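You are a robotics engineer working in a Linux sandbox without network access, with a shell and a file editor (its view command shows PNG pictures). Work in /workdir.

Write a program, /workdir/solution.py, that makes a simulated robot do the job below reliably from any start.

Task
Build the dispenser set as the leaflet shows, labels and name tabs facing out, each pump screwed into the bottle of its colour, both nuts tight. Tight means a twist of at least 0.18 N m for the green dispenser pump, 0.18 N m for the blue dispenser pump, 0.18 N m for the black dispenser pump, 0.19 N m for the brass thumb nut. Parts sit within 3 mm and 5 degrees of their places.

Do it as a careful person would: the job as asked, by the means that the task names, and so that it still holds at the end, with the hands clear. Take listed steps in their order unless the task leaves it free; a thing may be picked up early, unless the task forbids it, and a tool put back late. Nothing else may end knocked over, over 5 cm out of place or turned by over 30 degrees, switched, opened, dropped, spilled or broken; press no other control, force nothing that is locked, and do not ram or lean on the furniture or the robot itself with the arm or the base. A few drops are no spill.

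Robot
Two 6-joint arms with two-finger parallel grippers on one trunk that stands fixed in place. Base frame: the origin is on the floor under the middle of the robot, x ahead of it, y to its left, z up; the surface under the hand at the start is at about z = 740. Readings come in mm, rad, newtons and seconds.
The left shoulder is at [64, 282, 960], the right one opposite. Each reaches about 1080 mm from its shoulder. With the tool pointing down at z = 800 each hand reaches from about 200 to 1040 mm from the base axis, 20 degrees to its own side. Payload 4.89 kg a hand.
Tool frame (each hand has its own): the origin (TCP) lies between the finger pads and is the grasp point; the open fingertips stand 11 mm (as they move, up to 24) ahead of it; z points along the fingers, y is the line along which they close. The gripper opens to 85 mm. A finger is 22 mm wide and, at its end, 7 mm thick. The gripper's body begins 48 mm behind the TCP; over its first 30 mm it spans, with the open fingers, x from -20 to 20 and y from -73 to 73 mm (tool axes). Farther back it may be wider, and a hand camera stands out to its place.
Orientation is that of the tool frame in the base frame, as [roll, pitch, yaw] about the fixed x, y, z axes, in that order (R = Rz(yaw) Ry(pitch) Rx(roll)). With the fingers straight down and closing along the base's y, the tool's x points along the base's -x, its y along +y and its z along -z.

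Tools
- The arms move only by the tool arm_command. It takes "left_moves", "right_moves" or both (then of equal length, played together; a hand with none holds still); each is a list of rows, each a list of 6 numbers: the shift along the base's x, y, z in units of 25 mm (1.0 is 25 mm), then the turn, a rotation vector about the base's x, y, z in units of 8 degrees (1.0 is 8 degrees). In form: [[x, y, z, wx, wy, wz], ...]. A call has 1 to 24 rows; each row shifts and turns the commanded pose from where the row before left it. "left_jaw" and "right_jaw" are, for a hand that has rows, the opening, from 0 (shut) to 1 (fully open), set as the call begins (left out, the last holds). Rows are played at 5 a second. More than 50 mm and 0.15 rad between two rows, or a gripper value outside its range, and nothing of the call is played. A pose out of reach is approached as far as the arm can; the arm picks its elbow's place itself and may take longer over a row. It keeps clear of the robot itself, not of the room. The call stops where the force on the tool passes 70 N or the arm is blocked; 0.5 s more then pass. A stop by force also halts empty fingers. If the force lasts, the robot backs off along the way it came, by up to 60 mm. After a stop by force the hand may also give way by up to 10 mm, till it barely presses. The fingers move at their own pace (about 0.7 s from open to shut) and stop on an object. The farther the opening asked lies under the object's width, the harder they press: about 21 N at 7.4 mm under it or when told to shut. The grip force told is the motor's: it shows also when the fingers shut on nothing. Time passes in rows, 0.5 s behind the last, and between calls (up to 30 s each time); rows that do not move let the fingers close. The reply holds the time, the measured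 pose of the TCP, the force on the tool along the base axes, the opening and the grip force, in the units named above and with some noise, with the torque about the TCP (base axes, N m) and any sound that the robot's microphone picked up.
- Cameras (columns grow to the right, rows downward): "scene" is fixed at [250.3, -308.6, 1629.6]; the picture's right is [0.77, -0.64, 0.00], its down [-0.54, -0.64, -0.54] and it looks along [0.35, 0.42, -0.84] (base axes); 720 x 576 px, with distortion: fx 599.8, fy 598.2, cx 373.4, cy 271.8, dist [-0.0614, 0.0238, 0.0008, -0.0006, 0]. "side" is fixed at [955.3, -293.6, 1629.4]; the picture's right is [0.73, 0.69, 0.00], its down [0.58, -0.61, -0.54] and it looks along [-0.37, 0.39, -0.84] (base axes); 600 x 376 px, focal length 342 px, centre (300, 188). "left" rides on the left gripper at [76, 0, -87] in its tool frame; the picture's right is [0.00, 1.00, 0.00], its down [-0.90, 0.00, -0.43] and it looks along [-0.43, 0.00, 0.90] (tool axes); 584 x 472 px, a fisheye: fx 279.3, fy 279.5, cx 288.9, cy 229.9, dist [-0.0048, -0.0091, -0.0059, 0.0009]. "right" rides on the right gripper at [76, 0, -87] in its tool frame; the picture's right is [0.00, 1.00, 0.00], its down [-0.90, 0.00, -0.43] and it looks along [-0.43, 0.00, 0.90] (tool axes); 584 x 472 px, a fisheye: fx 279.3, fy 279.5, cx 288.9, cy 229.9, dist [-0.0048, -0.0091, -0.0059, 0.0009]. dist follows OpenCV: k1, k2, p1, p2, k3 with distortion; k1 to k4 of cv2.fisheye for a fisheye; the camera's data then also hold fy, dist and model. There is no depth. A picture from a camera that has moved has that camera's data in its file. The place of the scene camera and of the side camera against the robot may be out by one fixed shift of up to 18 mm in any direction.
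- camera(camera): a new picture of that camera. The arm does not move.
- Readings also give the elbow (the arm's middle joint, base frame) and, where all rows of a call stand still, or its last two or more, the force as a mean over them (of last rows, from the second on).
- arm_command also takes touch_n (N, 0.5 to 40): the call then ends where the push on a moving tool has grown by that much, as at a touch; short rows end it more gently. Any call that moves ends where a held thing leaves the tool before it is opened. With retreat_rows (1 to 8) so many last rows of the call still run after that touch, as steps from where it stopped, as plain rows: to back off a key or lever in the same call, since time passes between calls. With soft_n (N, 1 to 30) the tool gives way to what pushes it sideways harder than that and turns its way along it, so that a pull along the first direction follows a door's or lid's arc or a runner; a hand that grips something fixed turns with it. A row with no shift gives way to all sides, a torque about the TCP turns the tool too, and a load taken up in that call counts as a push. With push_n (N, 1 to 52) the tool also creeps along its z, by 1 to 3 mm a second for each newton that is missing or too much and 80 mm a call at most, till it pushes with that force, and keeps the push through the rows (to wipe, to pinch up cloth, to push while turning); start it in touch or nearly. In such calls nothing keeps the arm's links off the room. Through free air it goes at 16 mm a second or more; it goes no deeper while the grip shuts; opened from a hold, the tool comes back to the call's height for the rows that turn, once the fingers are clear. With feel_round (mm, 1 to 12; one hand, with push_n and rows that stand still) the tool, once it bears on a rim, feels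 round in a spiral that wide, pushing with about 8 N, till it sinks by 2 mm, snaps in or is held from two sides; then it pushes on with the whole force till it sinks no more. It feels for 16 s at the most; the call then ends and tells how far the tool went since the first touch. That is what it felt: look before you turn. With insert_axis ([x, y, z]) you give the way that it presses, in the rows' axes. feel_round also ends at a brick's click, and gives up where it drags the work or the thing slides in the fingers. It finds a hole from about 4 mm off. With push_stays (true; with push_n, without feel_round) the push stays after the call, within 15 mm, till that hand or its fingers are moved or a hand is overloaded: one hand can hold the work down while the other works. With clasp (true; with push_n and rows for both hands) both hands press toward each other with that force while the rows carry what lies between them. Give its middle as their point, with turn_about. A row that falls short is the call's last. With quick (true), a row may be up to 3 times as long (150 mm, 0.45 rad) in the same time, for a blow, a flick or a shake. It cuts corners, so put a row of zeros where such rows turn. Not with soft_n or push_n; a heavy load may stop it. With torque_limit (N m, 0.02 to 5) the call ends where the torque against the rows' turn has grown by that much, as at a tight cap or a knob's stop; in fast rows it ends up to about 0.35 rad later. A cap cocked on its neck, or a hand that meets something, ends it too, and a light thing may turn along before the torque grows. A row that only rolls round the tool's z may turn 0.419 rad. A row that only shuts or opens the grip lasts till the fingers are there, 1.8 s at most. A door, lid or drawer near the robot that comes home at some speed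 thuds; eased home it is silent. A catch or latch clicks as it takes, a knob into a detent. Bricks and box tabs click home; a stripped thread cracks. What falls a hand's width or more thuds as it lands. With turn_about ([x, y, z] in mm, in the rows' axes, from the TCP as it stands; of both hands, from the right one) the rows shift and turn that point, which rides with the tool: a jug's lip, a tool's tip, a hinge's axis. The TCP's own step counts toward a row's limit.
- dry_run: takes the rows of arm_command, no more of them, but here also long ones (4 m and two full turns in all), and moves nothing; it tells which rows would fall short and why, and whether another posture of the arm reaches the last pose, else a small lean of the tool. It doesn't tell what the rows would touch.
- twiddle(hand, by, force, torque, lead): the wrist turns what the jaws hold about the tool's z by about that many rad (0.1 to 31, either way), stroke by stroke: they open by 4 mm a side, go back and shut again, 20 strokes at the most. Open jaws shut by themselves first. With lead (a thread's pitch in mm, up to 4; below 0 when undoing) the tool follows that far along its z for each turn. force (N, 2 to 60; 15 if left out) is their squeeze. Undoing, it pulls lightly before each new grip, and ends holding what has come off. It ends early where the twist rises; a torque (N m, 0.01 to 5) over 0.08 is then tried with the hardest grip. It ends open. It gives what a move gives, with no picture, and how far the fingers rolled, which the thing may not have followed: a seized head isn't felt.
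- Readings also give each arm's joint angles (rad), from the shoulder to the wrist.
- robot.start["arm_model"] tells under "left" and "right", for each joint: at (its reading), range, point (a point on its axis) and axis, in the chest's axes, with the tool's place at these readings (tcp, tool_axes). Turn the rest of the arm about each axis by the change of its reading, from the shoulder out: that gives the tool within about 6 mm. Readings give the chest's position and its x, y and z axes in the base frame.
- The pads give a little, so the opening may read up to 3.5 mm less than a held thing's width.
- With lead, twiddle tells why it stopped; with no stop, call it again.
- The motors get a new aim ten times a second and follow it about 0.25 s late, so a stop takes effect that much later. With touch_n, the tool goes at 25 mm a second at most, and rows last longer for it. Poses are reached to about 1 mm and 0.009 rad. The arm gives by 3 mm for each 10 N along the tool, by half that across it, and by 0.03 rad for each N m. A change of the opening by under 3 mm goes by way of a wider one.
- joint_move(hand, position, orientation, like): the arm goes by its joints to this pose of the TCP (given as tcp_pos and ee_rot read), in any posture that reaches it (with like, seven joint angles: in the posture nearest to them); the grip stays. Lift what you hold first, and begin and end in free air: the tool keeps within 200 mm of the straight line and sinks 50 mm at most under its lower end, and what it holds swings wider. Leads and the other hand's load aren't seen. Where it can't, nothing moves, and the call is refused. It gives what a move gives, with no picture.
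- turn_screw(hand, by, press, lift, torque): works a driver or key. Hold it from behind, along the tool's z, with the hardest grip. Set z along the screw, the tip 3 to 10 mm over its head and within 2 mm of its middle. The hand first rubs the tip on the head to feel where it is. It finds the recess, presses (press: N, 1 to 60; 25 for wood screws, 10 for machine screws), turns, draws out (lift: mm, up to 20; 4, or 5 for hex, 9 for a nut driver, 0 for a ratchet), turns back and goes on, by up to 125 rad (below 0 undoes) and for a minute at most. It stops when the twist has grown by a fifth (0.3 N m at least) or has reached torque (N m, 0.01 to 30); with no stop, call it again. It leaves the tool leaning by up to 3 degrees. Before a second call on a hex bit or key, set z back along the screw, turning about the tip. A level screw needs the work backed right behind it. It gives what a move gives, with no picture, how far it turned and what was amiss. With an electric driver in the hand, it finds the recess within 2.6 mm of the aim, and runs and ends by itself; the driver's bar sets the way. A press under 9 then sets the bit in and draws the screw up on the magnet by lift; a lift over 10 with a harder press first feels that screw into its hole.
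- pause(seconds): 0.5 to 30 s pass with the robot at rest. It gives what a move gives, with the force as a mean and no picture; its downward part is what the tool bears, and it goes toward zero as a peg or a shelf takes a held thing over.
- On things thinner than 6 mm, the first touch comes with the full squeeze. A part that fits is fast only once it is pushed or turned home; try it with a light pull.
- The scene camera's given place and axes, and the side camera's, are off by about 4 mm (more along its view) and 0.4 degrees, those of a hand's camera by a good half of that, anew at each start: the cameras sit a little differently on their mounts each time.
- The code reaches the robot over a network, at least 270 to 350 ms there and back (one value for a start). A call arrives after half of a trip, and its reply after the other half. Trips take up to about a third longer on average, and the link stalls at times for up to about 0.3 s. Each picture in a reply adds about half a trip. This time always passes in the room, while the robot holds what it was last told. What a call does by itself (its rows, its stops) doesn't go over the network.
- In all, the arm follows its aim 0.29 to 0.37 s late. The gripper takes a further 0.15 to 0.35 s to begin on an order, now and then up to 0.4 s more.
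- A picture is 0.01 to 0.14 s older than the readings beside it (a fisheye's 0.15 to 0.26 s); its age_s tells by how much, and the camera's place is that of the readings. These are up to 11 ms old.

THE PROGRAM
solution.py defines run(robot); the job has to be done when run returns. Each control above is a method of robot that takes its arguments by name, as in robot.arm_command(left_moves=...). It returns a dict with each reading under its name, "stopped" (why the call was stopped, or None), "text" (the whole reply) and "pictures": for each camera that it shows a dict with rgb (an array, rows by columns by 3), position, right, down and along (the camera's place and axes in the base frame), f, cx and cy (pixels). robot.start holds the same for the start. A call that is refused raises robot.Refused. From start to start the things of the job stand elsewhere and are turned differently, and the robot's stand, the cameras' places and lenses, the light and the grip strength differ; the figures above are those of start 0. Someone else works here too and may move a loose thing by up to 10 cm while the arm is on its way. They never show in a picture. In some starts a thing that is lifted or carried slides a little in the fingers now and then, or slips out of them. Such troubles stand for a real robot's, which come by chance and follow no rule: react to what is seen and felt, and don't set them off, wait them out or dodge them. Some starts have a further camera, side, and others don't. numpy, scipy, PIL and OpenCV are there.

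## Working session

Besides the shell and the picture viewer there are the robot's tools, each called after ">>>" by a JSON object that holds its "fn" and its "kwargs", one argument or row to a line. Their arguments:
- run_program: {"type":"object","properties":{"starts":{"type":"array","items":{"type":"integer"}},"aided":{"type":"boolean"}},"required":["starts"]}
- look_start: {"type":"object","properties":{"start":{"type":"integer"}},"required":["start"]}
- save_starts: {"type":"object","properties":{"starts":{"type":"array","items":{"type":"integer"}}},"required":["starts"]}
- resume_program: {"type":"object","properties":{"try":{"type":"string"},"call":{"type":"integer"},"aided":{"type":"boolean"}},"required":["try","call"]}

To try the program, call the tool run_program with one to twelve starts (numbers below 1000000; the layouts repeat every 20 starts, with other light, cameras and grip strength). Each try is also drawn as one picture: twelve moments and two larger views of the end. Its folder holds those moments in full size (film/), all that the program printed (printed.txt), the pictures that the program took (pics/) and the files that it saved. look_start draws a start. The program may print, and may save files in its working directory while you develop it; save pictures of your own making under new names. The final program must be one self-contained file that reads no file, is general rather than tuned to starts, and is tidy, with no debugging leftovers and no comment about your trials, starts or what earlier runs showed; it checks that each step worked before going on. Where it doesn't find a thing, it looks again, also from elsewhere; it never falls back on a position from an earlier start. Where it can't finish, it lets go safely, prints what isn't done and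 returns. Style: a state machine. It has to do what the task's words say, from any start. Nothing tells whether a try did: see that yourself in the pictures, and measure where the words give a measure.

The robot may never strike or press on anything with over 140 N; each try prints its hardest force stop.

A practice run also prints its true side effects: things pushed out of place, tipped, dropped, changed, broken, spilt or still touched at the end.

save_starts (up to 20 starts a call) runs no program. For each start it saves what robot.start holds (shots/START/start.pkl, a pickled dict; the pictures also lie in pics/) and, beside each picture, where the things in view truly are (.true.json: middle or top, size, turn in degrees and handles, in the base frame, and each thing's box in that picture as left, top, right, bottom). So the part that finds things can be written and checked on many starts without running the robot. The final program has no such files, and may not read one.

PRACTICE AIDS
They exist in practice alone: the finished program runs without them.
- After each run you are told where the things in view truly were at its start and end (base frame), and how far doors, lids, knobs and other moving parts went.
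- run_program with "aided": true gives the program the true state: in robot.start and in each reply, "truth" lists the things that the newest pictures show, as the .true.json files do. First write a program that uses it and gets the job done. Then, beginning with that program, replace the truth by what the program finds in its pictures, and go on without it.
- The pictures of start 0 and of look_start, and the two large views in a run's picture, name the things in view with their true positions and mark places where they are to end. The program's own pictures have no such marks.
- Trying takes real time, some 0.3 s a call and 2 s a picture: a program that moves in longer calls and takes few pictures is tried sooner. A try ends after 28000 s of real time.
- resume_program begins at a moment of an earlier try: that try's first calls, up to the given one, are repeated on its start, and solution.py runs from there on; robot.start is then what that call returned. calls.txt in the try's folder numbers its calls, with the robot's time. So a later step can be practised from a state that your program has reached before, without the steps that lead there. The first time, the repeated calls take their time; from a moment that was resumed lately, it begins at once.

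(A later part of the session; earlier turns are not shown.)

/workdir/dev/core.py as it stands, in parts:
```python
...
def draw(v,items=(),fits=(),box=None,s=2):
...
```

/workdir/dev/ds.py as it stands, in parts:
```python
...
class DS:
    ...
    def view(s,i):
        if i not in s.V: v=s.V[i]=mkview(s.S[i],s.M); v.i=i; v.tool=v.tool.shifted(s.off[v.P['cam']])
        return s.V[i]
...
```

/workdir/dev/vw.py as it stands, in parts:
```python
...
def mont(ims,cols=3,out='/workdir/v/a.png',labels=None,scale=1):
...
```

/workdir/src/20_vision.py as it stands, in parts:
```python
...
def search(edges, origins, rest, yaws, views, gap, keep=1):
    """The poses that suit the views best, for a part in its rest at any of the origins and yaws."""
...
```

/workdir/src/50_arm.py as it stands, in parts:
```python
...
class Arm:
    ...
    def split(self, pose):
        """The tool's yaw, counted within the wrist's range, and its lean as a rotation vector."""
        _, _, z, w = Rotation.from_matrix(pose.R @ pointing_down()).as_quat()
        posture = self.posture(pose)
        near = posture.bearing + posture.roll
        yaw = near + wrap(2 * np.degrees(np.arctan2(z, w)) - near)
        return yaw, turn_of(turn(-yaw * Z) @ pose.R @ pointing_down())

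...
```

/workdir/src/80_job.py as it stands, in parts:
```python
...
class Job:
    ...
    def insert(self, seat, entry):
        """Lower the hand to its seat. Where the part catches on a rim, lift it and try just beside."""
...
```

```bash
cd /workdir; cat runs/013_start231/printed.txt; dev/rng 013 231 340 420 170
```

```text
#365 CHECK: the drip trough does not sit in its place
#382 PICK: the drip trough is not where it was
#400 PICK: the fingers met something over the drip trough
#418 PICK: the fingers met something over the drip trough
#436 PICK: the fingers met something over the drip trough
The dispenser set is built.
calls 558 real 1119 cpu 39
#340 l 3 {jaw: 0.0} [412.7,99.4,771.2] [3.067] w 3.0 g36 F [0.13,0.05,-0.05] 
#341 l 2 [412.2,99.7,791.5] [3.067] w 3.0 g36 F [-1.1,-0.7,-0.7] 
#341 STATE PLACE drip trough 744.3 757 34
#342 l 10 [582.9,109.4,848.5] [3.14] w 3.0 g36 F [0.3,0.2,-0.6] 
#344 shot 68 left PLACE drip trough
#344 held q 0.91 0.91 n 109 drip trough [588.7,0.9,816.6] 90.0 t0.3 | TRUE ([588,1,814] -90.0 t0,1)
#344 HOLDFIT [-0.13 -0.21 -0.39 1.43 -0.54 0.23] EXP [588.7,0.9,816.6] 90.0 t0.3
#345 l 6 [581.5,109,809.8] [3.14] w 3.0 g36 F [-0.2,-0.7,-0.2] 
#346 l 3 [582.6,108.9,810.3] [3.14] w 3.0 g36 F [-0.5,-0.9,-1] 
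#347 l 3 [582.8,109.9,810] [3.14] w 3.0 g36 F [0.3,0.6,-0.3] 
#348 l 3 [582.7,107.8,810.6] [3.14] w 3.0 g36 F [0,-0.7,-0.6] 
#349 l 3 [582.1,107.5,810.7] [3.14] w 3.0 g36 F [0.9,-0.5,-1] 
#350 l 3 [581.4,109,811.1] [3.14] w 3.0 g37 F [0.1,0.3,-0.3] 
#351 l 3 [583,108.5,810.1] [3.14] w 3.0 g36 F [0.2,0.2,-0.2] 
#352 l 7 {touch_n: 6} [582.3,107.8,798.4] [-3.135] w 3.3 g37 F [0.6,-0.6,0.6] STOP7 
#353 l 3 {jaw: 0.11} [583.5,107.5,798.5] [-3.135] w 9.9 g0 F [-0.17,0.27,0.75] 
#354 l 2 [582.5,108.6,827.7] [-3.135] w 9.9 g0 F [0.3,0.6,0.3] 
#354 STATE CHECK drip trough 766.8 776 34
#355 l 5 [580.7,108.7,934.3] [-3.135] w 9.9 g0 F [-0.4,-0.7,0.3] 
#356 l 10 {jaw: 1.0} [562.2,26.4,913.2] [2.355] w 85.2 g0 F [0.2,0.4,0.1] 
#358 shot 69 left CHECK drip trough
#359 l 9 {jaw: 1.0} [577.4,-0.3,881.2] [3.14] w 85.2 g0 F [0,0.4,-0.6] 
#361 shot 70 left CHECK drip trough
#362 l 1 [577,-0.2,913.7] [3.138] w 85.2 g0 F [0.4,-0.1,0.9] 
#363 l 9 {jaw: 1.0} [561.5,-26.1,915.3] [-2.354] w 85.2 g0 F [0.7,0.5,-0.1] 
#365 shot 71 left CHECK drip trough
#365 set q 0.66 0.68 n 384 drip trough [586,-1.4,768.9] 89.3 t2.6 | TRUE ([588,-1,766] -90.0 t0,2)
#365 SETBACK the drip trough does not sit in its place
#365 STATE RECOVER drip trough 784.2 790 34
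#366 l 3 {jaw: 1.0} [561.6,-26,915.3] [-2.356] w 85.2 g0 F [0.01,-0.08,0.07] 
#367 l 2 [561.4,-26.7,935.1] [-2.356] w 85.2 g0 F [0,-0.4,-0.8] 
#367 STATE FIND drip trough 787.9 792 34
#368 l 1 [560.1,-27.6,957.1] [-2.356] w 85.2 g0 F [-0.2,0,-0.3] 
#369 l 21 {jaw: 1.0} [585.5,27,959.6] [1.569] w 85.2 g0 F [-0.5,0,-0.7] 
#371 shot 72 left FIND drip trough
#372 l 16 {jaw: 1.0} [588.5,-0.5,885.6] [-3.138] w 85.2 g0 F [-0.1,0,-0.6] 
#374 shot 73 left FIND drip trough
#375 l 2 [590.9,1,956.3] [-3.138] w 85.2 g0 F [0.3,-0.1,-0.5] 
#376 l 14 {jaw: 1.0} [588.5,-29.3,958.4] [-1.574] w 85.2 g0 F [1,-0.6,0.1] 
#378 shot 74 left FIND drip trough
#378 measure q 0.88 0.89 n 384 drip trough [588.2,-1.7,768.9] 90.4 t2.6 | TRUE ([588,-1,766] -90.0 t0,2)
#378 STATE PICK drip trough 809.2 810 35
#379 l 23 [379.1,599.4,1080.7] [-3.138] w 85.2 g0 F [-0.9,-0.5,-0.2] 
#380 r 23 {jaw: 0.24} [581.8,-109.5,831.6] [-3.123] w 20.2 g0 F [-0.3,-0.4,0] 
#382 shot 75 right PICK drip trough
#382 over-miss q 0.98 0.98 n 122 drip trough [588.2,-1.7,768.9] -89.6 t2.6 | TRUE ([588,-1,766] -90.0 t0,2)
#382 SETBACK the drip trough is not where it was
#382 STATE RECOVER drip trough 822.7 821 35
#383 r 3 {jaw: 0.31} [581.8,-109.6,831.7] [-3.123] w 26.5 g0 F [0.02,-0.1,-0.07] 
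#384 r 9 [580.3,-108.6,936.2] [-3.123] w 26.5 g0 F [0.4,-0.1,-0.8] 
#384 STATE FIND drip trough 828.1 823 35
#385 r 1 [581.1,-109.9,958.2] [-3.123] w 26.5 g0 F [-0.5,-0.1,0.4] 
#386 r 15 {jaw: 1.0} [586.2,27.5,958.6] [1.571] w 85.2 g0 F [-1.2,-0.2,-0.2] 
#388 shot 76 right FIND drip trough
#389 r 16 {jaw: 1.0} [592.7,-2.9,885] [3.141] w 85.2 g0 F [-0.2,-0.3,0] 
#391 shot 77 right FIND drip trough
#392 r 2 [591,1.6,957.8] [3.141] w 85.2 g0 F [0.2,-0.1,0.1] 
#393 r 15 {jaw: 1.0} [587.3,-28.4,958.7] [-1.573] w 85.2 g0 F [0.6,-0.7,0.9] 
#395 shot 78 right FIND drip trough
#395 measure q 0.90 0.95 n 384 drip trough [589.1,-2,768.9] -89.8 t2.6 | TRUE ([588,-1,766] -90.0 t0,2)
#395 STATE PICK drip trough 848.6 841 36
#396 r 20 {jaw: 0.24} [580.7,-108.3,833.1] [-3.122] w 20.0 g0 F [0.1,0.3,0.4] 
#398 shot 79 right PICK drip trough
#398 over q 0.91 0.91 n 123 drip trough [585.2,-1.9,768.9] -91.2 t2.6 | TRUE ([588,-1,766] -90.0 t0,2)
#399 r 2 [575.2,-107.9,820.9] [3.131] w 20.0 g0 F [0.4,-0.6,0.4] 
#400 r 4 {touch_n: 4} [575.9,-108.2,811.6] [3.131] w 20.0 g0 F [0,-0.9,0.1] STOP4 
#400 SETBACK the fingers met something over the drip trough
#400 STATE RECOVER drip trough 859.4 850 36
#401 r 3 {jaw: 0.31} [575.9,-108.1,811.8] [3.131] w 25.8 g0 F [-0.2,-0.16,-0.12] 
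#402 r 10 [577.1,-108.6,936.4] [3.131] w 25.8 g0 F [0.8,-0.1,0.1] 
#402 STATE FIND drip trough 864.5 853 36
#403 r 1 [575.7,-108.7,959.7] [3.131] w 25.8 g0 F [-0.7,-0.7,0.6] 
#404 r 14 {jaw: 1.0} [582.8,27.5,960.2] [1.571] w 85.2 g0 F [-0.4,0.5,-0.3] 
#406 shot 80 right FIND drip trough
#407 r 16 {jaw: 1.0} [590.6,0.3,887.1] [3.14] w 85.2 g0 F [0,1,0] 
#409 shot 81 right FIND drip trough
#410 r 2 [586.6,-2.6,959.2] [3.14] w 85.2 g0 F [-0.5,0.4,-0.8] 
#411 r 15 {jaw: 1.0} [582.7,-31.2,957.7] [-1.573] w 85.2 g0 F [-0.9,0.3,-0.8] 
#413 shot 82 right FIND drip trough
#413 measure q 0.81 0.92 n 384 drip trough [588.5,-1.9,768.9] -90.1 t2.6 | TRUE ([588,-1,766] -90.0 t0,2)
#413 STATE PICK drip trough 884.5 873 36
#414 r 20 {jaw: 0.24} [579.9,-108.6,832.8] [-3.13] w 19.7 g0 F [0.3,0,0.9] 
#416 shot 83 right PICK drip trough
#416 over q 0.94 0.94 n 122 drip trough [585.6,-2.1,768.9] -90.9 t2.6 | TRUE ([588,-1,766] -90.0 t0,2)
#417 r 2 [575.7,-109.5,821.1] [3.135] w 19.7 g0 F [-0.1,-0.5,0.6] 
#418 r 4 {touch_n: 4} [576.9,-109.8,806.6] [3.135] w 19.7 g0 F [-0.2,-0.1,0.9] STOP4 
#418 SETBACK the fingers met something over the drip trough
#418 STATE RECOVER drip trough 895.7 882 36
#419 r 3 {jaw: 0.3} [576.9,-109.8,806.7] [3.135] w 25.6 g0 F [-0.07,0.09,-0.14] 
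#420 r 11 [575.2,-110.2,935.2] [3.135] w 25.6 g0 F [0.2,0.4,-0.5] 
#420 STATE FIND drip trough 901.2 885 36
```

```bash
cd /workdir; cat dev/aid.py; cat dev/rec.py; cat > /tmp/a.py <<'E'
import sys; sys.path.insert(0,'/workdir/dev')
from ds import *
d=DS('013_start231')
for i in list(range(68,96)):
    P=d.S[i]; t=[t for t in P['truth'] if 'trough' in t['name']]
    print(i,P['n'],P['tag'],t and {k:t[0][k] for k in t[0] if k not in('box','name')})
ims=[draw(d.view(i),box=([588,0,772],200),s=2) for i in (70,73)]
mont(ims,2)
E
python3 /tmp/a.py
```

```text
from core import *
from rec import Rec
import traceback
NM={'body wash bottle':'green bottle','conditioner bottle':'blue bottle','lotion bottle':'black bottle'}
def myname(n): return NM.get(n,n.replace('dispenser ',''))
def tpose(t):
    z=t['foot_top_z'][0]+(108 if 'pump' in t['name'] else 0); return level(t['centre'][0],t['centre'][1],z,t['yaw'])
class Aided(Job):
    SCREW=False
    def __init__(s,robot):
        robot.start.setdefault('arm_model',pickle.load(open('/workdir/shots/6/start.pkl','rb'))['arm_model'])
        super().__init__(Rec(robot)); s.t0=time.time()
    def truths(s,part,ts=None):
        return [t for t in (ts or s.robot.now) if myname(t['name'])==part.name or ('nut' in t['name'] and 'nut' in part.name)]
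    def tell(s,w=''):
        if s.part:
            for t in s.truths(s.part): s.robot.note('TRUTH',w,t['name'],t['centre'],t.get('yaw'),t.get('tilt'),t.get('foot_top_z'))
    def step(s,state):
        s.robot.tag=f"{state.name} {s.part.name if s.part else ''}"; s.robot.note('STATE',s.robot.tag,s.robot.last['time_s'],round(time.time()-s.t0)); s.tell()
        s.dump(state)
        try: return super().step(state)
        except Setback as e: s.robot.note('SETBACK',e); raise
    def dump(s,state):
        import io
        class P(pickle.Pickler):
            def persistent_id(_,o):
                if o is s.robot: return 'robot'
                if isinstance(o,View): return 'none'
                if isinstance(o,dict) and 'time_s' in o: return 'reply'
        b=io.BytesIO(); P(b).dump((state,vars(s)))
        with open('states.pkl','ab') as f: pickle.dump((s.robot.n,b.getvalue()),f)
    def resume(s,run,n):
        import io
        with open(glob.glob(f'/workdir/runs/{run}*/states.pkl')[0],'rb') as f:
            while f.peek(1):
                k,b=pickle.load(f)
                if k==n: break
        assert k==n
        class U(pickle.Unpickler):
            def persistent_load(_,k): return {'robot':s.robot,'none':None,'reply':s.robot.start}[k]
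        state,v=U(io.BytesIO(b)).load(); vars(s).update(v); s.t0=time.time(); s.robot.n=n
        s.survey=lambda: state
        d=s.dump; s.dump=lambda st: None
        def first(): del s.survey,s.dump; return state
        s.survey=first
    def take_stock(s,views):
        T={}
        for P in s.robot.shots:
            for t in P['truth']: T[t['name'],tuple(np.round(np.array(t['centre'])/3)) if 'nut' in t['name'] else 0]=t
        T=list(T.values()); nuts=sorted((t for t in T if 'nut' in t['name']),key=lambda t:np.hypot(t['centre'][0]-60,t['centre'][1]-420))
        s.robot.note('BASE',s.bench.base,[a.mount.error for a in s.arms]); pickle.dump(dict(base=(s.bench.base.p,s.bench.base.R),left=s.arms[0].mount.error,right=s.arms[1].mount.error),open('cal.pkl','wb'))
        for p in s.bench.parts:
            t=(nuts[0] if 'left' in p.name else nuts[-1]) if isinstance(p,Nut) else s.truths(p,T)[0]
            p.pose=p.stored_at=tpose(t)
    def pick(s):
        p=s.part
        if isinstance(p,Bottle):
            s.robot.tag='round '+p.name
            for b in (-90,0,90): s.look_at(p.pose.at([0,0,75]),[(d,b*k,sl) for k in (1,.7,.4) for d,sl in((200,40),(240,35))]); s.tell('round')
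            t=s.cur(p.pose.p)
            if t and length(tpose(t).p-p.pose.p)>5: s.robot.note('MOVED early',p.name,p.pose,tpose(t)); p.pose=tpose(t)
            for q in s.bench.parts[:3]:
                for t in s.truths(q):
                    if q.pose and not q.seated and length(tpose(t).p-q.pose.p)>5: s.robot.note('MOVED other',q.name,q.pose,tpose(t)); q.pose=tpose(t)
        return super().pick()
    def cur(s,near):
        ts=[t for t in s.truths(s.part) if not(isinstance(s.part,Nut) and not s.part.seated and not s.hold and t['centre'][2]>850)]
        return min(ts,key=lambda t:length(np.array(t['centre'])-near)) if ts else None
    def close_look(s):
        s.robot.tag='over '+s.part.name; s.arm.look(); t=s.cur(s.part.pose.p)
        if t and length(tpose(t).p-s.part.pose.p)>5: s.robot.note('MOVED',s.part.name,s.part.pose,tpose(t))
        s.robot.tag='held '+s.part.name
        return t and tpose(t)
    def note_hold(s,v): s.tell('held'); s.robot.note('EXPECT',s.arm.pose@s.hold)
    def check_hold(s,v):
        e=s.arm.pose@s.hold; t=s.cur(e.p); s.tell('hover'); s.robot.note('EXPECT',e)
        if t and not isinstance(s.part,Trough) and (t['tilt']>2 or length(tpose(t).p-e.p)>2.2): s.robot.note('SLID',s.part.name,e,tpose(t),t['tilt'])
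        if abs(s.arm.opening-s.transfer.grasp.width)>2.5: raise Setback('lost')
    def find(s):
        s.robot.tag='find '+s.part.name; c=s.arm.aim.p*[1,1,0]+[0,0,760]
        for b in (0,70,-70): s.look_at(c,[(d,b,25) for d in (200,260,330)])
        t=s.cur(c); s.tell('find')
        if t and t['tilt']<3 and s.part.setbacks<2: s.part.pose=tpose(t); return State.PICK
        if t:
            for b in (0,100,-100): s.look_at(np.array(t['centre']),[(d,b,25) for d in (180,260,330)])
        s.part.finished=True; s.part.pose=None; s.robot.note('SKIP',s.part.name); return State.CHOOSE
    def check(s):
        p=s.part; s.arm.look(); s.tell('check')
        if isinstance(p,Bottle) or (isinstance(p,Pump) and p.tight):
            s.robot.tag='front '+p.name; s.look_at(p.goal.at_height(800).at([0,-19,0]),[(190,0,60),(220,0,55),(260,0,50)])
            for t in s.robot.now:
                if 'bottle' in t['name']: s.robot.note('TRUTH',t['name'],t['centre'],t['yaw'])
        if p.pitch and not p.tight and s.SCREW:
            p.pose=p.pose.at_height(p.goal.p[2]+p.pitch*p.thread/360); return State.SCREW
        p.finished=True; return State.CHOOSE
    def recover(s):
        s.part.setbacks+=1; s.arm.look(); s.tell('recover')
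        if s.part.setbacks>4: return State.END
        s.hold=None; s.arm.grip(min(max(s.arm.opening+8,30),85)); s.arm.move(s.arm.aim.shifted(50*Z)); s.part.pose=None; return State.FIND
    def review(s):
        for y,b in ((80,-20),(0,0),(-80,20)): s.look_at(s.bench.base.at([-30,y,70]),[(240,b,50),(280,b,45)])
        return State.END
import pickle,time
class Rec:
    """Development wrapper: logs calls, keeps pictures with readings and truth."""
    def __init__(s,r):
        s.r=r; s.start=r.start; s.Refused=r.Refused; s.last=r.start; s.shots=[]; s.tag=''; s.n=0; s.log=open('log.txt','w'); s.T={}
        s._truth(r.start)
    def _truth(s,o):
        ts=o.get('truth') or []
        for t in ts: s.T[t['name']]=t
        s.now=ts
    def note(s,*a): print(f'#{s.n}',*a,file=s.log,flush=True)
    def __getattr__(s,name):
        def f(**k):
            o=getattr(s.r,name)(**k); s.n+=1; s._truth(o)
            if name=='camera':
                P=dict(o['pictures'][k['camera']]); P.update(cam=k['camera'],tag=s.tag,n=s.n,truth=o.get('truth'),read={a:b for a,b in s.last.items() if a not in('pictures','text','arm_model','truth')})
                P.pop('rgb'); s.shots.append(P)
                with open('meta.pkl','ab') as fh: pickle.dump(P,fh)
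                s.note('  shot',len(s.shots)-1,k['camera'],s.tag)
            elif 'time_s' in o:
                s.last=o
                hs=[h for h in('left','right') if h+'_moves' in k or k.get('hand')==h]
                extra={a:b for a,b in o.items() if not a.startswith(('left','right','chest','stopped')) and a not in('text','time_s','truth','pictures')}
                for h in hs:
                    s.note('  ',name[:3],h[0],len(k.get(h+'_moves',[])),{a:(round(b,2) if isinstance(b,float) else b) for a,b in k.items() if 'moves' not in a} or '',o[h+'_tcp_pos'],o[h+'_ee_rot'],'w',o[h+'_width'],'g',o[h+'_grip_force'],'F',o.get(h+'_mean force',o[h+'_wrist_force']),'T',o[h+'_ft_torque'],(o['stopped'] or '')[:150],extra or '')
                if not hs and extra: s.note('  ',name,extra)
            return o
        return f
    def save(s): pass
68 344 PLACE drip trough {'centre': [588.0, 1.0, 824.0], 'size': [220.0, 36.0, 16.0], 'yaw': -90.0, 'tilt': 1, 'foot_top_z': [814.0, 833.0]}
69 358 CHECK drip trough {'centre': [588.0, -1.0, 777.0], 'size': [220.0, 36.0, 16.0], 'yaw': -90.0, 'tilt': 2, 'foot_top_z': [766.0, 788.0]}
70 361 CHECK drip trough {'centre': [588.0, -1.0, 777.0], 'size': [220.0, 36.0, 16.0], 'yaw': -90.0, 'tilt': 2, 'foot_top_z': [766.0, 788.0]}
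71 365 CHECK drip trough {'centre': [588.0, -1.0, 777.0], 'size': [220.0, 36.0, 16.0], 'yaw': -90.0, 'tilt': 2, 'foot_top_z': [766.0, 788.0]}
72 371 FIND drip trough {'centre': [588.0, -1.0, 777.0], 'size': [220.0, 36.0, 16.0], 'yaw': -90.0, 'tilt': 2, 'foot_top_z': [766.0, 788.0]}
73 374 FIND drip trough {'centre': [588.0, -1.0, 777.0], 'size': [220.0, 36.0, 16.0], 'yaw': -90.0, 'tilt': 2, 'foot_top_z': [766.0, 788.0]}
74 378 FIND drip trough {'centre': [588.0, -1.0, 777.0], 'size': [220.0, 36.0, 16.0], 'yaw': -90.0, 'tilt': 2, 'foot_top_z': [766.0, 788.0]}
75 382 PICK drip trough {'centre': [588.0, -1.0, 777.0], 'size': [220.0, 36.0, 16.0], 'yaw': -90.0, 'tilt': 2, 'foot_top_z': [766.0, 788.0]}
76 388 FIND drip trough {'centre': [588.0, -1.0, 777.0], 'size': [220.0, 36.0, 16.0], 'yaw': -90.0, 'tilt': 2, 'foot_top_z': [766.0, 788.0]}
77 391 FIND drip trough {'centre': [588.0, -1.0, 777.0], 'size': [220.0, 36.0, 16.0], 'yaw': -90.0, 'tilt': 2, 'foot_top_z': [766.0, 788.0]}
78 395 FIND drip trough {'centre': [588.0, -1.0, 777.0], 'size': [220.0, 36.0, 16.0], 'yaw': -90.0, 'tilt': 2, 'foot_top_z': [766.0, 788.0]}
79 398 PICK drip trough {'centre': [588.0, -1.0, 777.0], 'size': [220.0, 36.0, 16.0], 'yaw': -90.0, 'tilt': 2, 'foot_top_z': [766.0, 788.0]}
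80 406 FIND drip trough {'centre': [588.0, -1.0, 777.0], 'size': [220.0, 36.0, 16.0], 'yaw': -90.0, 'tilt': 2, 'foot_top_z': [766.0, 788.0]}
81 409 FIND drip trough {'centre': [588.0, -1.0, 777.0], 'size': [220.0, 36.0, 16.0], 'yaw': -90.0, 'tilt': 2, 'foot_top_z': [766.0, 788.0]}
82 413 FIND drip trough {'centre': [588.0, -1.0, 777.0], 'size': [220.0, 36.0, 16.0], 'yaw': -90.0, 'tilt': 2, 'foot_top_z': [766.0, 788.0]}
83 416 PICK drip trough {'centre': [588.0, -1.0, 777.0], 'size': [220.0, 36.0, 16.0], 'yaw': -90.0, 'tilt': 2, 'foot_top_z': [766.0, 788.0]}
84 424 FIND drip trough {'centre': [587.0, -1.0, 777.0], 'size': [220.0, 36.0, 16.0], 'yaw': -90.0, 'tilt': 2, 'foot_top_z': [766.0, 788.0]}
85 427 FIND drip trough {'centre': [587.0, -1.0, 777.0], 'size': [220.0, 36.0, 16.0], 'yaw': -90.0, 'tilt': 2, 'foot_top_z': [766.0, 788.0]}
86 431 FIND drip trough {'centre': [587.0, -1.0, 777.0], 'size': [220.0, 36.0, 16.0], 'yaw': -90.0, 'tilt': 2, 'foot_top_z': [766.0, 788.0]}
87 434 PICK drip trough {'centre': [587.0, -1.0, 777.0], 'size': [220.0, 36.0, 16.0], 'yaw': -90.0, 'tilt': 2, 'foot_top_z': [766.0, 788.0]}
88 442 FIND drip trough {'centre': [587.0, 0.0, 774.0], 'size': [220.0, 36.0, 16.0], 'yaw': -90.0, 'tilt': 0, 'foot_top_z': [766.0, 782.0]}
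89 445 FIND drip trough {'centre': [587.0, 0.0, 774.0], 'size': [220.0, 36.0, 16.0], 'yaw': -90.0, 'tilt': 0, 'foot_top_z': [766.0, 782.0]}
90 449 FIND drip trough {'centre': [587.0, 0.0, 774.0], 'size': [220.0, 36.0, 16.0], 'yaw': -90.0, 'tilt': 0, 'foot_top_z': [766.0, 782.0]}
91 452 CHECK drip trough {'centre': [587.0, 0.0, 774.0], 'size': [220.0, 36.0, 16.0], 'yaw': -90.0, 'tilt': 0, 'foot_top_z': [766.0, 782.0]}
92 455 CHECK drip trough {'centre': [587.0, 0.0, 774.0], 'size': [220.0, 36.0, 16.0], 'yaw': -90.0, 'tilt': 0, 'foot_top_z': [766.0, 782.0]}
93 459 CHECK drip trough {'centre': [587.0, 0.0, 774.0], 'size': [220.0, 36.0, 16.0], 'yaw': -90.0, 'tilt': 0, 'foot_top_z': [766.0, 782.0]}
94 463 PICK black name tab {'centre': [587.0, 0.0, 774.0], 'size': [220.0, 36.0, 16.0], 'yaw': -90.0, 'tilt': 0, 'foot_top_z': [766.0, 782.0]}
95 472 PLACE black name tab {'centre': [587.0, 0.0, 774.0], 'size': [220.0, 36.0, 16.0], 'yaw': -90.0, 'tilt': 0, 'foot_top_z': [766.0, 782.0]}
```

View /workdir/v/a.png

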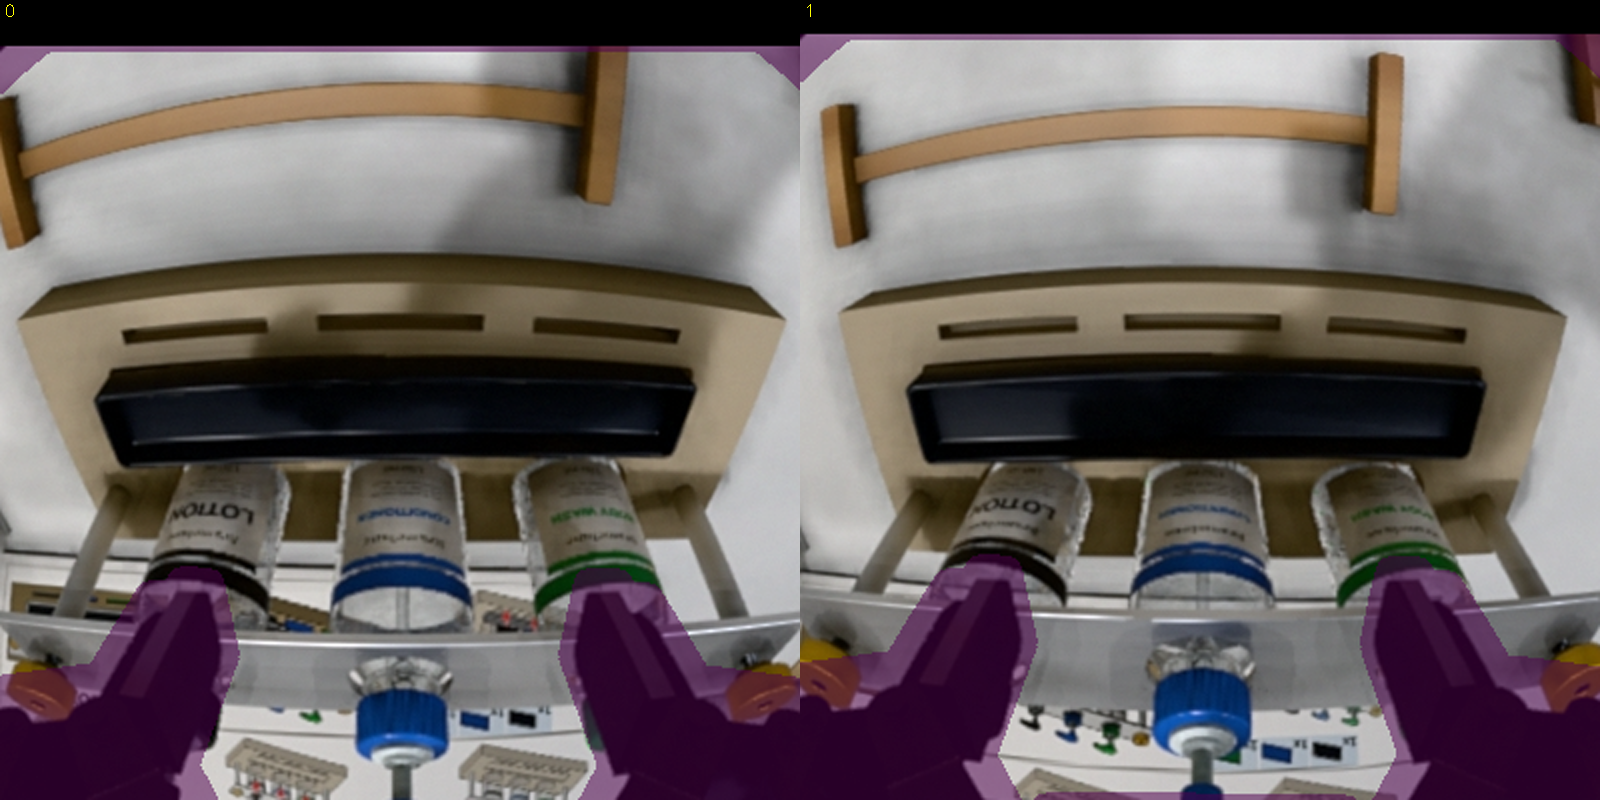

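```bash
cd /workdir; for s in 222 223 224 225 226 228 230 231 233 234 236; do echo == $s; dev/lg 013 $s | awk '/STATE PLACE drip/{f=1} /STATE (RECOVER|CHOOSE)/{if(f) exit} f' | grep -E "touch_n|BELIEF|jaw: 0\.[01]" | sed -E 's/arm //; s/BELIEF //; s/ yaw / /g; s/ tilt / t/g; s/drip trough//' | cut -c1-150; done
```

```text
== 222
#331 held q 0.83 0.83 n 107  [739.3,0.6,816.8] -90.0 t0.1 | TRUE ([738,0,814] -90.0 t0,1)
#336 r 7 {touch_n: 6} [731,-108.8,798.3] [3.141] w 2.8 g 36.5 F [-0.2,0.7,0.3] T [0.01,-0.04,-0.04] STOP7 
#337 r 3 {jaw: 0.1} [731,-108.8,798.5] [3.141] w 8.0 g 0.0 F [0.14,0.05,0.29] T [-0.02,0,0] 
#349 set q 0.98 1.00 n 384  [738.4,-0.4,765.9] -90.0 t2.0 | TRUE ([738,0,766] -90.0 t0,0)
== 223
#603 held q 0.90 0.90 n 106  [738,96.5,816.4] 90.0 t0.2 | TRUE ([738,97,814] -90.0 t0,1)
#611 l 6 {touch_n: 6} [731.3,207.2,802.5] [3.142] w 2.8 g 29.9 F [-0.2,0.7,1.8] T [-0.04,-0.03,0] STOP5 
#619 l 6 {touch_n: 6} [730.4,206.1,802.3] [-3.142] w 2.8 g 29.4 F [0.7,0,-0.2] T [-0.03,0.01,0.01] STOP5 
#627 l 6 {touch_n: 6} [732.3,206,798.1] [-3.14] w 3.0 g 29.9 F [0.2,-0.4,0.9] T [-0.02,-0.04,0.04] STOP6 
#628 l 3 {jaw: 0.11} [732.2,205.9,798.3] [3.135] w 9.9 g 0.0 F [0.19,0.1,0.7] T [0.04,0.01,0.02] 
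#640 set q 0.72 0.75 n 384  [736.6,99.2,766.2] 88.9 t2.6 | TRUE ([737,97,766] -90.0 t0,2)
== 224
#394 held q 0.88 0.88 n 109  [639.2,98.1,815.3] -91.3 t0.1 | TRUE ([639,98,813] -91.0 t0,1)
#402 l 7 {touch_n: 6} [630.2,-10.1,798.2] [3.119] w 2.7 g 33.5 F [1.1,0.2,0.4] T [0,-0.01,-0.03] STOP7 
#403 l 3 {jaw: 0.1} [630.2,-10.1,798.4] [3.119] w 7.9 g 0.1 F [-0.14,0.08,0.48] T [-0.01,0.01,0.03] 
#415 set q 0.85 0.91 n 384  [637.1,97.9,765.6] -91.2 t1.1 | TRUE ([638,98,766] -91.0 t0,0)
== 225
#338 held q 0.89 0.89 n 106  [639.2,48.8,813.5] -90.3 t0.3 | TRUE ([638,50,811] 90.0 t0,1)
#346 r 6 {touch_n: 6} [631,-58.2,802.6] [-3.138] w 2.7 g 32.5 F [1.5,0.2,0.7] T [0.02,0.01,-0.02] STOP5 
#350 r 5 {touch_n: 6} [632.5,-58.4,798.2] [3.14] w 2.7 g 32.1 F [0.5,-0.6,1.2] T [-0.06,0.01,0.01] STOP5 
#351 r 3 {jaw: 0.1} [632,-58,798.4] [3.14] w 7.8 g 0.0 F [-0.04,0.03,0.24] T [-0.02,-0.01,-0.01] 
#363 set q 0.99 1.00 n 384  [637.8,49.5,765.9] -89.9 t1.9 | TRUE ([638,50,766] 90.0 t0,0)
== 226
#355 held q 0.83 0.83 n 107  [737.8,1.1,815.2] 89.8 t0.4 | TRUE ([737,1,812] -90.0 t0,1)
#363 l 7 {touch_n: 6} [732.2,109,802.5] [3.138] w 2.8 g 32.3 F [0.3,0.1,1.7] T [0.06,-0.04,0.02] STOP6 
#371 l 5 {touch_n: 6} [731.9,107.9,798.3] [3.14] w 2.8 g 31.8 F [3.2,-1.2,-0.7] T [-0.02,-0.05,-0.01] STOP5 
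#372 l 3 {jaw: 0.1} [730.8,108,798.3] [-3.135] w 8.0 g 0.0 F [0.51,-0.19,0.17] T [-0.02,-0.03,-0.03] 
#384 set q 0.95 0.98 n 384  [737.4,-0.8,765.4] 89.9 t1.7 | TRUE ([738,-1,766] -90.0 t0,0)
== 228
#381 held q 0.90 0.90 n 108  [739.1,-99.3,816.3] -90.3 t0.3 | TRUE ([738,-100,813] -90.0 t0,1)
#389 r 6 {touch_n: 6} [731.4,-208.8,803.8] [-3.14] w 2.9 g 33.0 F [0.4,0.4,1] T [-0.02,0.02,-0.01] STOP5 
#397 r 5 {touch_n: 6} [732.6,-208.4,798.2] [3.141] w 2.6 g 32.5 F [0.6,0.6,0.5] T [0.02,0.02,-0.01] STOP5 
#398 r 3 {jaw: 0.1} [732.7,-208.3,798.3] [-3.14] w 8.0 g 0.1 F [0.11,-0.16,0.02] T [-0.02,0.01,0.02] 
#410 set q 0.97 1.00 n 384  [737.5,-99.6,766.1] -89.9 t1.5 | TRUE ([737,-100,766] -90.0 t0,0)
== 230
== 231
#344 held q 0.91 0.91 n 109  [588.7,0.9,816.6] 90.0 t0.3 | TRUE ([588,1,814] -90.0 t0,1)
#352 l 7 {touch_n: 6} [582.3,107.8,798.4] [-3.135] w 3.3 g 37.0 F [0.6,-0.6,0.6] T [-0.06,0.01,0.03] STOP7 
#353 l 3 {jaw: 0.11} [583.5,107.5,798.5] [-3.135] w 9.9 g 0.2 F [-0.17,0.27,0.75] T [-0.01,0,0.02] 
#365 set q 0.66 0.68 n 384  [586,-1.4,768.9] 89.3 t2.6 | TRUE ([588,-1,766] -90.0 t0,2)
== 233
#328 held q 0.95 0.95 n 107  [637.1,49.1,815.8] 89.8 t0.1 | TRUE ([637,50,813] -90.0 t0,1)
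#335 l 7 {touch_n: 6} [632.1,158.5,798.1] [3.14] w 2.9 g 31.5 F [0.3,-0.6,1.3] T [0.02,-0.01,0.03] STOP7 
#336 l 3 {jaw: 0.1} [632,158.5,798.3] [3.138] w 8.0 g 0.1 F [0.02,-0.08,0.4] T [0.05,0.04,0.01] 
#348 set q 0.98 1.00 n 384  [637.4,49.5,766.3] 90.1 t1.6 | TRUE ([638,50,766] -90.0 t0,0)
== 234
#381 held q 0.93 0.93 n 106  [591.2,-99.4,817] 90.1 t0.4 | TRUE ([590,-99,814] -90.0 t0,1)
#388 l 6 {touch_n: 6} [582.1,9.1,798.2] [-3.14] w 2.8 g 31.5 F [0.5,-0.2,1] T [0.06,0.02,-0.01] STOP6 
#389 l 3 {jaw: 0.1} [582,9.1,798.4] [-3.14] w 7.8 g 0.1 F [-0.19,0.08,0.63] T [-0.02,0.02,0.01] 
#401 set q 0.97 0.98 n 384  [587.3,-99.8,766.7] 90.0 t2.6 | TRUE ([588,-99,766] -90.0 t0,0)
== 236
#327 held q 0.87 0.87 n 112  [686.9,0.7,815.6] 90.1 t0.4 | TRUE ([687,1,813] -90.0 t0,1)
#335 l 7 {touch_n: 6} [680.6,108.4,798.3] [-3.14] w 2.6 g 33.3 F [0.5,0.1,1.2] T [0,0.02,-0.02] STOP7 
#336 l 3 {jaw: 0.1} [681.3,108.8,798.6] [-3.14] w 7.8 g 0.0 F [-0.16,-0.12,0.42] T [0.01,0,0] 
#348 set q 0.99 1.00 n 384  [687,0.1,766.5] 89.9 t2.1 | TRUE ([688,0,766] -90.0 t0,0)
```

```bash
cd /workdir; dev/rng 013 223 395 600 170 | grep -v -E "shot| [lr] 3 \[" | head -90
```

```text
#401 l 7 {touch_n: 6} [785.2,159,901.4] [1.506] w 27.9 g34 F [0.1,0.6,0.6] STOP5 
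#402 l 2 [785.1,157.7,905.1] [1.494] w 27.9 g35 F [0.1,1.3,0.2] 
#408 l 7 {touch_n: 6} [785,158.5,901.6] [1.496] w 27.9 g35 F [-0.7,-0.2,1.8] STOP4 
#409 l 2 [782.9,158.2,904.6] [1.496] w 27.9 g34 F [-0.7,0.5,-0.7] 
#414 l 6 {touch_n: 6} [784.2,159.9,900.9] [1.496] w 27.9 g35 F [0.2,-0.3,1.8] STOP5 
#415 l 2 [784.3,157.2,903.9] [1.496] w 27.9 g34 F [-0.8,2.7,-1.1] 
#418 l 7 {touch_n: 6} [785.9,157,901.3] [1.497] w 27.9 g34 F [-1.1,3.8,1] STOP5 
#419 l 2 [785.4,157.4,905.2] [1.496] w 27.9 g34 F [0.1,1,-1] 
#424 l 6 {touch_n: 6} [786.5,159.3,901.4] [1.495] w 27.9 g34 F [-0.7,0.8,1.8] STOP4 
#425 l 2 [783.9,157.7,904.3] [1.495] w 27.9 g35 F [1.3,0.6,-0.7] 
#432 l 7 {touch_n: 6} [784.5,158.8,901.4] [1.496] w 27.9 g34 F [1.1,0.7,0.5] STOP5 
#433 l 2 [784.1,157.5,906.5] [1.501] w 27.9 g34 F [-0.3,1.2,0.1] 
#434 l 7 {touch_n: 6} [783.6,157.6,901.5] [1.501] w 27.9 g35 F [0,1.2,0.6] STOP5 
#435 l 2 [785.8,157.5,905.1] [1.496] w 27.9 g34 F [-0.9,2.3,0.9] 
#440 l 7 {touch_n: 6} [787,157.8,901.7] [1.497] w 27.9 g34 F [0.4,0.3,0.5] STOP4 
#441 l 2 [783.1,157.8,905.5] [1.498] w 27.9 g34 F [0.1,-0.4,-0.3] 
#447 l 7 {touch_n: 6} [784.2,159.5,901.1] [1.499] w 27.9 g34 F [-0.7,0.4,1.6] STOP5 
#448 l 2 [782.2,158.3,904.3] [1.496] w 27.9 g35 F [0.8,-0.1,-0.6] 
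#450 l 7 {touch_n: 6} [783.6,159.7,901.2] [1.496] w 27.9 g34 F [-0.3,-0.6,1.2] STOP5 
#450 SETBACK the green pump does not go in
#450 STATE RECOVER green pump 906.7 1013 34
#451 l 3 {jaw: 0.0} [782.9,159.3,901.2] [1.496] w 27.9 g34 F [-0.11,0.33,1.13] 
#452 l 16 [783.3,159.9,1024.1] [1.496] w 27.9 g34 F [-0.1,0,0.1] 
#452 STATE PLACE green pump 912.5 1022 34
#453 l 1 [783.4,158.7,1024.1] [1.499] w 27.9 g35 F [-0.8,0.7,-0.6] 
#455 held q 0.80 0.71 n 45 green pump [783.9,170.4,995.3] 85.8 t0.1 | TRUE ([784,165,996] 86.0 t0,2)
#455 HOLDFIT [-2.4 -0.08 2.48 0.28 1.11 0.01] EXP [783.9,170.4,995.3] 85.8 t0.1
#456 l 1 [785.4,159,1020.3] [1.499] w 27.9 g35 F [-0.8,0.3,-0.5] 
#457 l 23 {touch_n: 3} [783.7,158.8,905.9] [1.499] w 27.9 g34 F [-0.9,0.1,-0.8] 
#460 l 7 {touch_n: 6} [785,157.8,901.4] [1.499] w 27.9 g34 F [0,0,1.8] STOP5 
#461 l 2 [784.4,158.8,904.6] [1.499] w 27.9 g35 F [-0.7,0.8,-0.7] 
#462 l 7 {touch_n: 6} [784.6,159.1,901.2] [1.501] w 27.9 g34 F [-0.1,-0.4,-0.2] STOP4 
#463 l 2 [784.8,158.9,905.1] [1.499] w 27.9 g35 F [-0.1,0.8,0.4] 
#466 l 6 {touch_n: 6} [783.5,159,901.2] [1.498] w 27.9 g34 F [0.3,-0.5,0.3] STOP5 
#467 l 2 [785.2,157.6,905.4] [1.496] w 27.9 g35 F [0.2,0,-0.1] 
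#471 l 7 {touch_n: 6} [786.3,159,901.2] [1.496] w 27.9 g35 F [0.1,0,2.1] STOP5 
#472 l 2 [783.8,157.3,906.1] [1.496] w 27.9 g34 F [0.4,1.6,0.2] 
#478 l 6 {touch_n: 6} [783.9,158.8,900.9] [1.497] w 27.9 g34 F [0.6,0.9,0.7] STOP4 
#479 l 2 [785.1,158.4,905.6] [1.501] w 27.9 g34 F [-0.1,-0.2,-0.2] 
#482 l 6 {touch_n: 6} [784.5,160.4,900.9] [1.501] w 27.9 g34 F [-0.5,0.2,1.5] STOP5 
#483 l 2 [785.7,158.5,905] [1.497] w 27.9 g34 F [0.8,-0.4,0.2] 
#489 l 7 {touch_n: 6} [785.8,158.7,901.2] [1.497] w 27.9 g35 F [0,0,1.9] STOP5 
#490 l 2 [784.4,157.2,904.4] [1.494] w 27.9 g35 F [0.4,2.1,1] 
#492 l 7 {touch_n: 6} [783.4,156.9,901.4] [1.494] w 27.9 g34 F [0.1,1,0.9] STOP4 
#493 l 2 [786.1,158,904.2] [1.497] w 27.9 g34 F [-0.4,0.3,-0.2] 
#496 l 7 {touch_n: 6} [785.9,157.6,901.6] [1.498] w 27.9 g35 F [-0.5,0,0.2] STOP5 
#497 l 2 [785.1,157.5,905.9] [1.499] w 27.9 g34 F [0.6,1.5,0] 
#500 l 7 {touch_n: 6} [785,157.1,901.8] [1.499] w 27.9 g34 F [-0.3,1.7,2.1] STOP5 
#501 l 2 [782.1,157.1,905.5] [1.499] w 27.9 g34 F [0.4,1.3,0.2] 
#504 l 7 {touch_n: 6} [782.8,158.5,901.8] [1.499] w 27.9 g34 F [-0.1,-0.5,2] STOP4 
#505 l 2 [785.9,159.3,906] [1.494] w 27.9 g34 F [0.8,-0.4,-0.4] 
#509 l 7 {touch_n: 6} [785.4,160.7,900.8] [1.496] w 27.9 g35 F [-0.2,0.7,1.3] STOP5 
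#509 SETBACK the green pump does not go in
#509 STATE RECOVER green pump 1006.4 1178 35
#510 l 3 {jaw: 0.0} [785.3,160.6,900.8] [1.496] w 27.9 g35 F [-0.08,0.34,0.97] 
#511 l 16 [786.2,160.8,1023.6] [1.492] w 27.9 g35 F [-0.4,-0.4,0.5] 
#511 STATE PLACE green pump 1012.2 1185 35
#512 l 24 [793.3,-129,1024.2] [-1.824] w 27.9 g34 F [0.2,0.9,-0.8] 
#513 l 4 [793.6,-153.9,1013.9] [-1.566] w 27.9 g34 F [0.1,-0.5,-0.1] 
#515 held q 0.73 0.65 n 45 green pump [793.7,-165.8,984.8] -89.5 t0.4 | TRUE ([794,-160,986] -90.0 t0,3)
#515 HOLDFIT [-3.21 0.05 1.99 0.02 1.19 0.05] EXP [793.7,-165.8,984.8] -89.5 t0.4
#516 l 1 [793.8,-152.1,1007.9] [-1.552] w 27.9 g34 F [-0.4,0.7,-0.2] 
#517 l 23 {touch_n: 3} [793.4,-151.6,908.7] [-1.552] w 27.9 g35 F [0.4,-0.3,-1] STOP22 
#517 SETBACK the tube of the green pump does not go in
#517 STATE RECOVER green pump 1028.7 1200 35
#518 l 3 {jaw: 0.0} [793.2,-151.7,909.1] [-1.551] w 27.9 g34 F [-0.1,-0.09,-0.36] 
#519 l 14 [793.5,-152.1,1015.7] [-1.551] w 27.9 g34 F [-0.3,0.9,0.7] 
#519 STATE PLACE green pump 1034.2 1204 35
#520 l 2 [793.4,-152.4,1013.7] [-1.56] w 27.9 g34 F [-0.4,-0.5,-1] 
#522 held q 0.75 0.65 n 44 green pump [793.2,-164.4,985.1] -89.4 t0.1 | TRUE ([793,-159,986] -90.0 t0,2)
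#522 HOLDFIT [-2.93 -0.01 1.57 0.03 1.23 -0.01] EXP [793.2,-164.4,985.1] -89.4 t0.1
#523 l 1 [793,-151.8,1008.4] [-1.56] w 27.9 g34 F [0.1,-0.2,-0.6] 
#524 l 23 {touch_n: 3} [793.7,-152.4,900] [-1.562] w 27.9 g34 F [0.7,-2,0.7] 
#527 l 6 {touch_n: 6} [792.4,-152.5,882.7] [-1.562] w 27.9 g34 F [-0.4,0.7,4.1] 
#528 l 3 {jaw: 0.4} [792.5,-152.5,882.8] [-1.562] w 34.4 g0 F [-0.06,-0.18,0.17] 
#529 l 7 [792.5,-152.8,945.8] [-1.549] w 34.4 g0 F [0.5,-0.7,-0.7] 
#529 STATE FIND green pump 1054.6 1222 35
#530 l 24 [441.3,484.6,1082.9] [-2.901] w 34.4 g0 F [-0.1,0.3,-0.7] 
#531 l 4 [381.9,598.4,1079.7] [-3.14] w 34.4 g0 F [0.3,0.1,-0.3] 
#532 r 21 {jaw: 1.0} [790.5,-167.6,972.8] [1.572] w 85.1 g0 F [-0.6,0,0.7] 
#535 r 15 {jaw: 1.0} [800.4,-162.3,971.5] [3.141] w 85.1 g0 F [0.1,0.1,0.1] 
#538 r 16 {jaw: 1.0} [793.3,-158.5,971] [-1.569] w 85.1 g0 F [-0.4,0.8,-0.2] 
#540 measure q 0.86 0.90 n 234 green pump [792.5,-161.2,854.2] -89.4 t0.0 | TRUE ([793,-161,855] -90.0 t0,0)
#540 STATE PICK green pump 1081.7 1241 35
#541 r 21 [377.5,-599.6,1080.6] [-3.138] w 85.1 g0 F [-1.6,0.4,-0.8] 
#542 l 24 {jaw: 0.48} [794.1,-149.9,1045.6] [-1.558] w 41.3 g0 F [-0.3,-0.6,0.2] 
#543 l 4 {jaw: 0.48} [792,-151.4,947.1] [-1.558] w 41.3 g0 F [0,-0.2,0.4] 
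#545 over q 0.79 0.79 n 78 green pump [792.3,-161.5,854.2] -88.4 t0.0 | TRUE ([793,-161,855] -90.0 t0,0)
#546 l 2 [792.2,-150,932.2] [-1.541] w 41.3 g0 F [-0.1,-0.4,-0.6] 
#547 l 11 {touch_n: 4} [792.8,-150.9,881.6] [-1.541] w 41.3 g0 F [-0.2,0.2,0.4] 
```

```bash
cd /workdir; cat > dev/h1.py <<'E'
import re,glob,numpy as np,sys
np.set_printoptions(precision=1,suppress=True,linewidth=200)
rows=[]
for f in sorted(sum((glob.glob(f'/workdir/runs/{r}_*/log.txt') for r in sys.argv[1:]),[])):
    L=open(f).read().split('\n')
    for i,l in enumerate(L):
        m=re.match(r"#(\d+)\s+BELIEF held( SLID)? q (\S+) \S+ n (\d+) (.*?) \[.*TRUE \(\[(.*?)\] yaw (\S+) tilt \S+ (\d+)\)",l)
        if m:
            h=re.search(r"HOLDFIT \[(.*?)\] EXP \[(.*?)\] yaw (\S+)",L[i+1])
            fit=np.array(h[1].split(),float); e=np.array(h[2].split(','),float); t=np.array(m[6].split(','),float); a=np.radians(float(h[3]))
            d=t-e; d=np.array([d[0]*np.cos(a)+d[1]*np.sin(a),-d[0]*np.sin(a)+d[1]*np.cos(a),d[2]])
            rows.append((m[5].split()[-1],f.split('/')[3],m[1],bool(m[2]),float(m[3]),int(m[4]),fit,d,int(m[8]),m[5]))
for k in sorted(set(r[0] for r in rows)):
    R=[r for r in rows if r[0]==k]; F=np.array([r[6] for r in R]); D=np.array([r[7] for r in R]); mf=np.median(F,0); md=np.median(D,0)
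    print(k,len(R),'fit med',mf,'mad',1.5*np.median(abs(F-mf),0),'true med',md,'q',np.percentile([r[4] for r in R],[5,50])*100,'n',np.percentile([r[5] for r in R],[5,50]))
    for r in R:
        if r[3] or abs(r[6]-mf)[:3].max()>1.6 or abs(r[7]-md).max()>1.6 or r[8]>1: print('   ',r[1][:3],r[1][9:],r[2],r[9].split()[0],'SLID'*r[3],r[4],r[5],r[6],'T',r[7],r[8])
E
python3 dev/h1.py 012 013
```

```text
Traceback (most recent call last):
  File "/workdir/dev/h1.py", line 10, in <module>
    fit=np.array(h[1].split(),float); e=np.array(h[2].split(','),float); t=np.array(m[6].split(','),float); a=np.radians(float(h[3]))
                 ~^^^
TypeError: 'NoneType' object is not subscriptable
```

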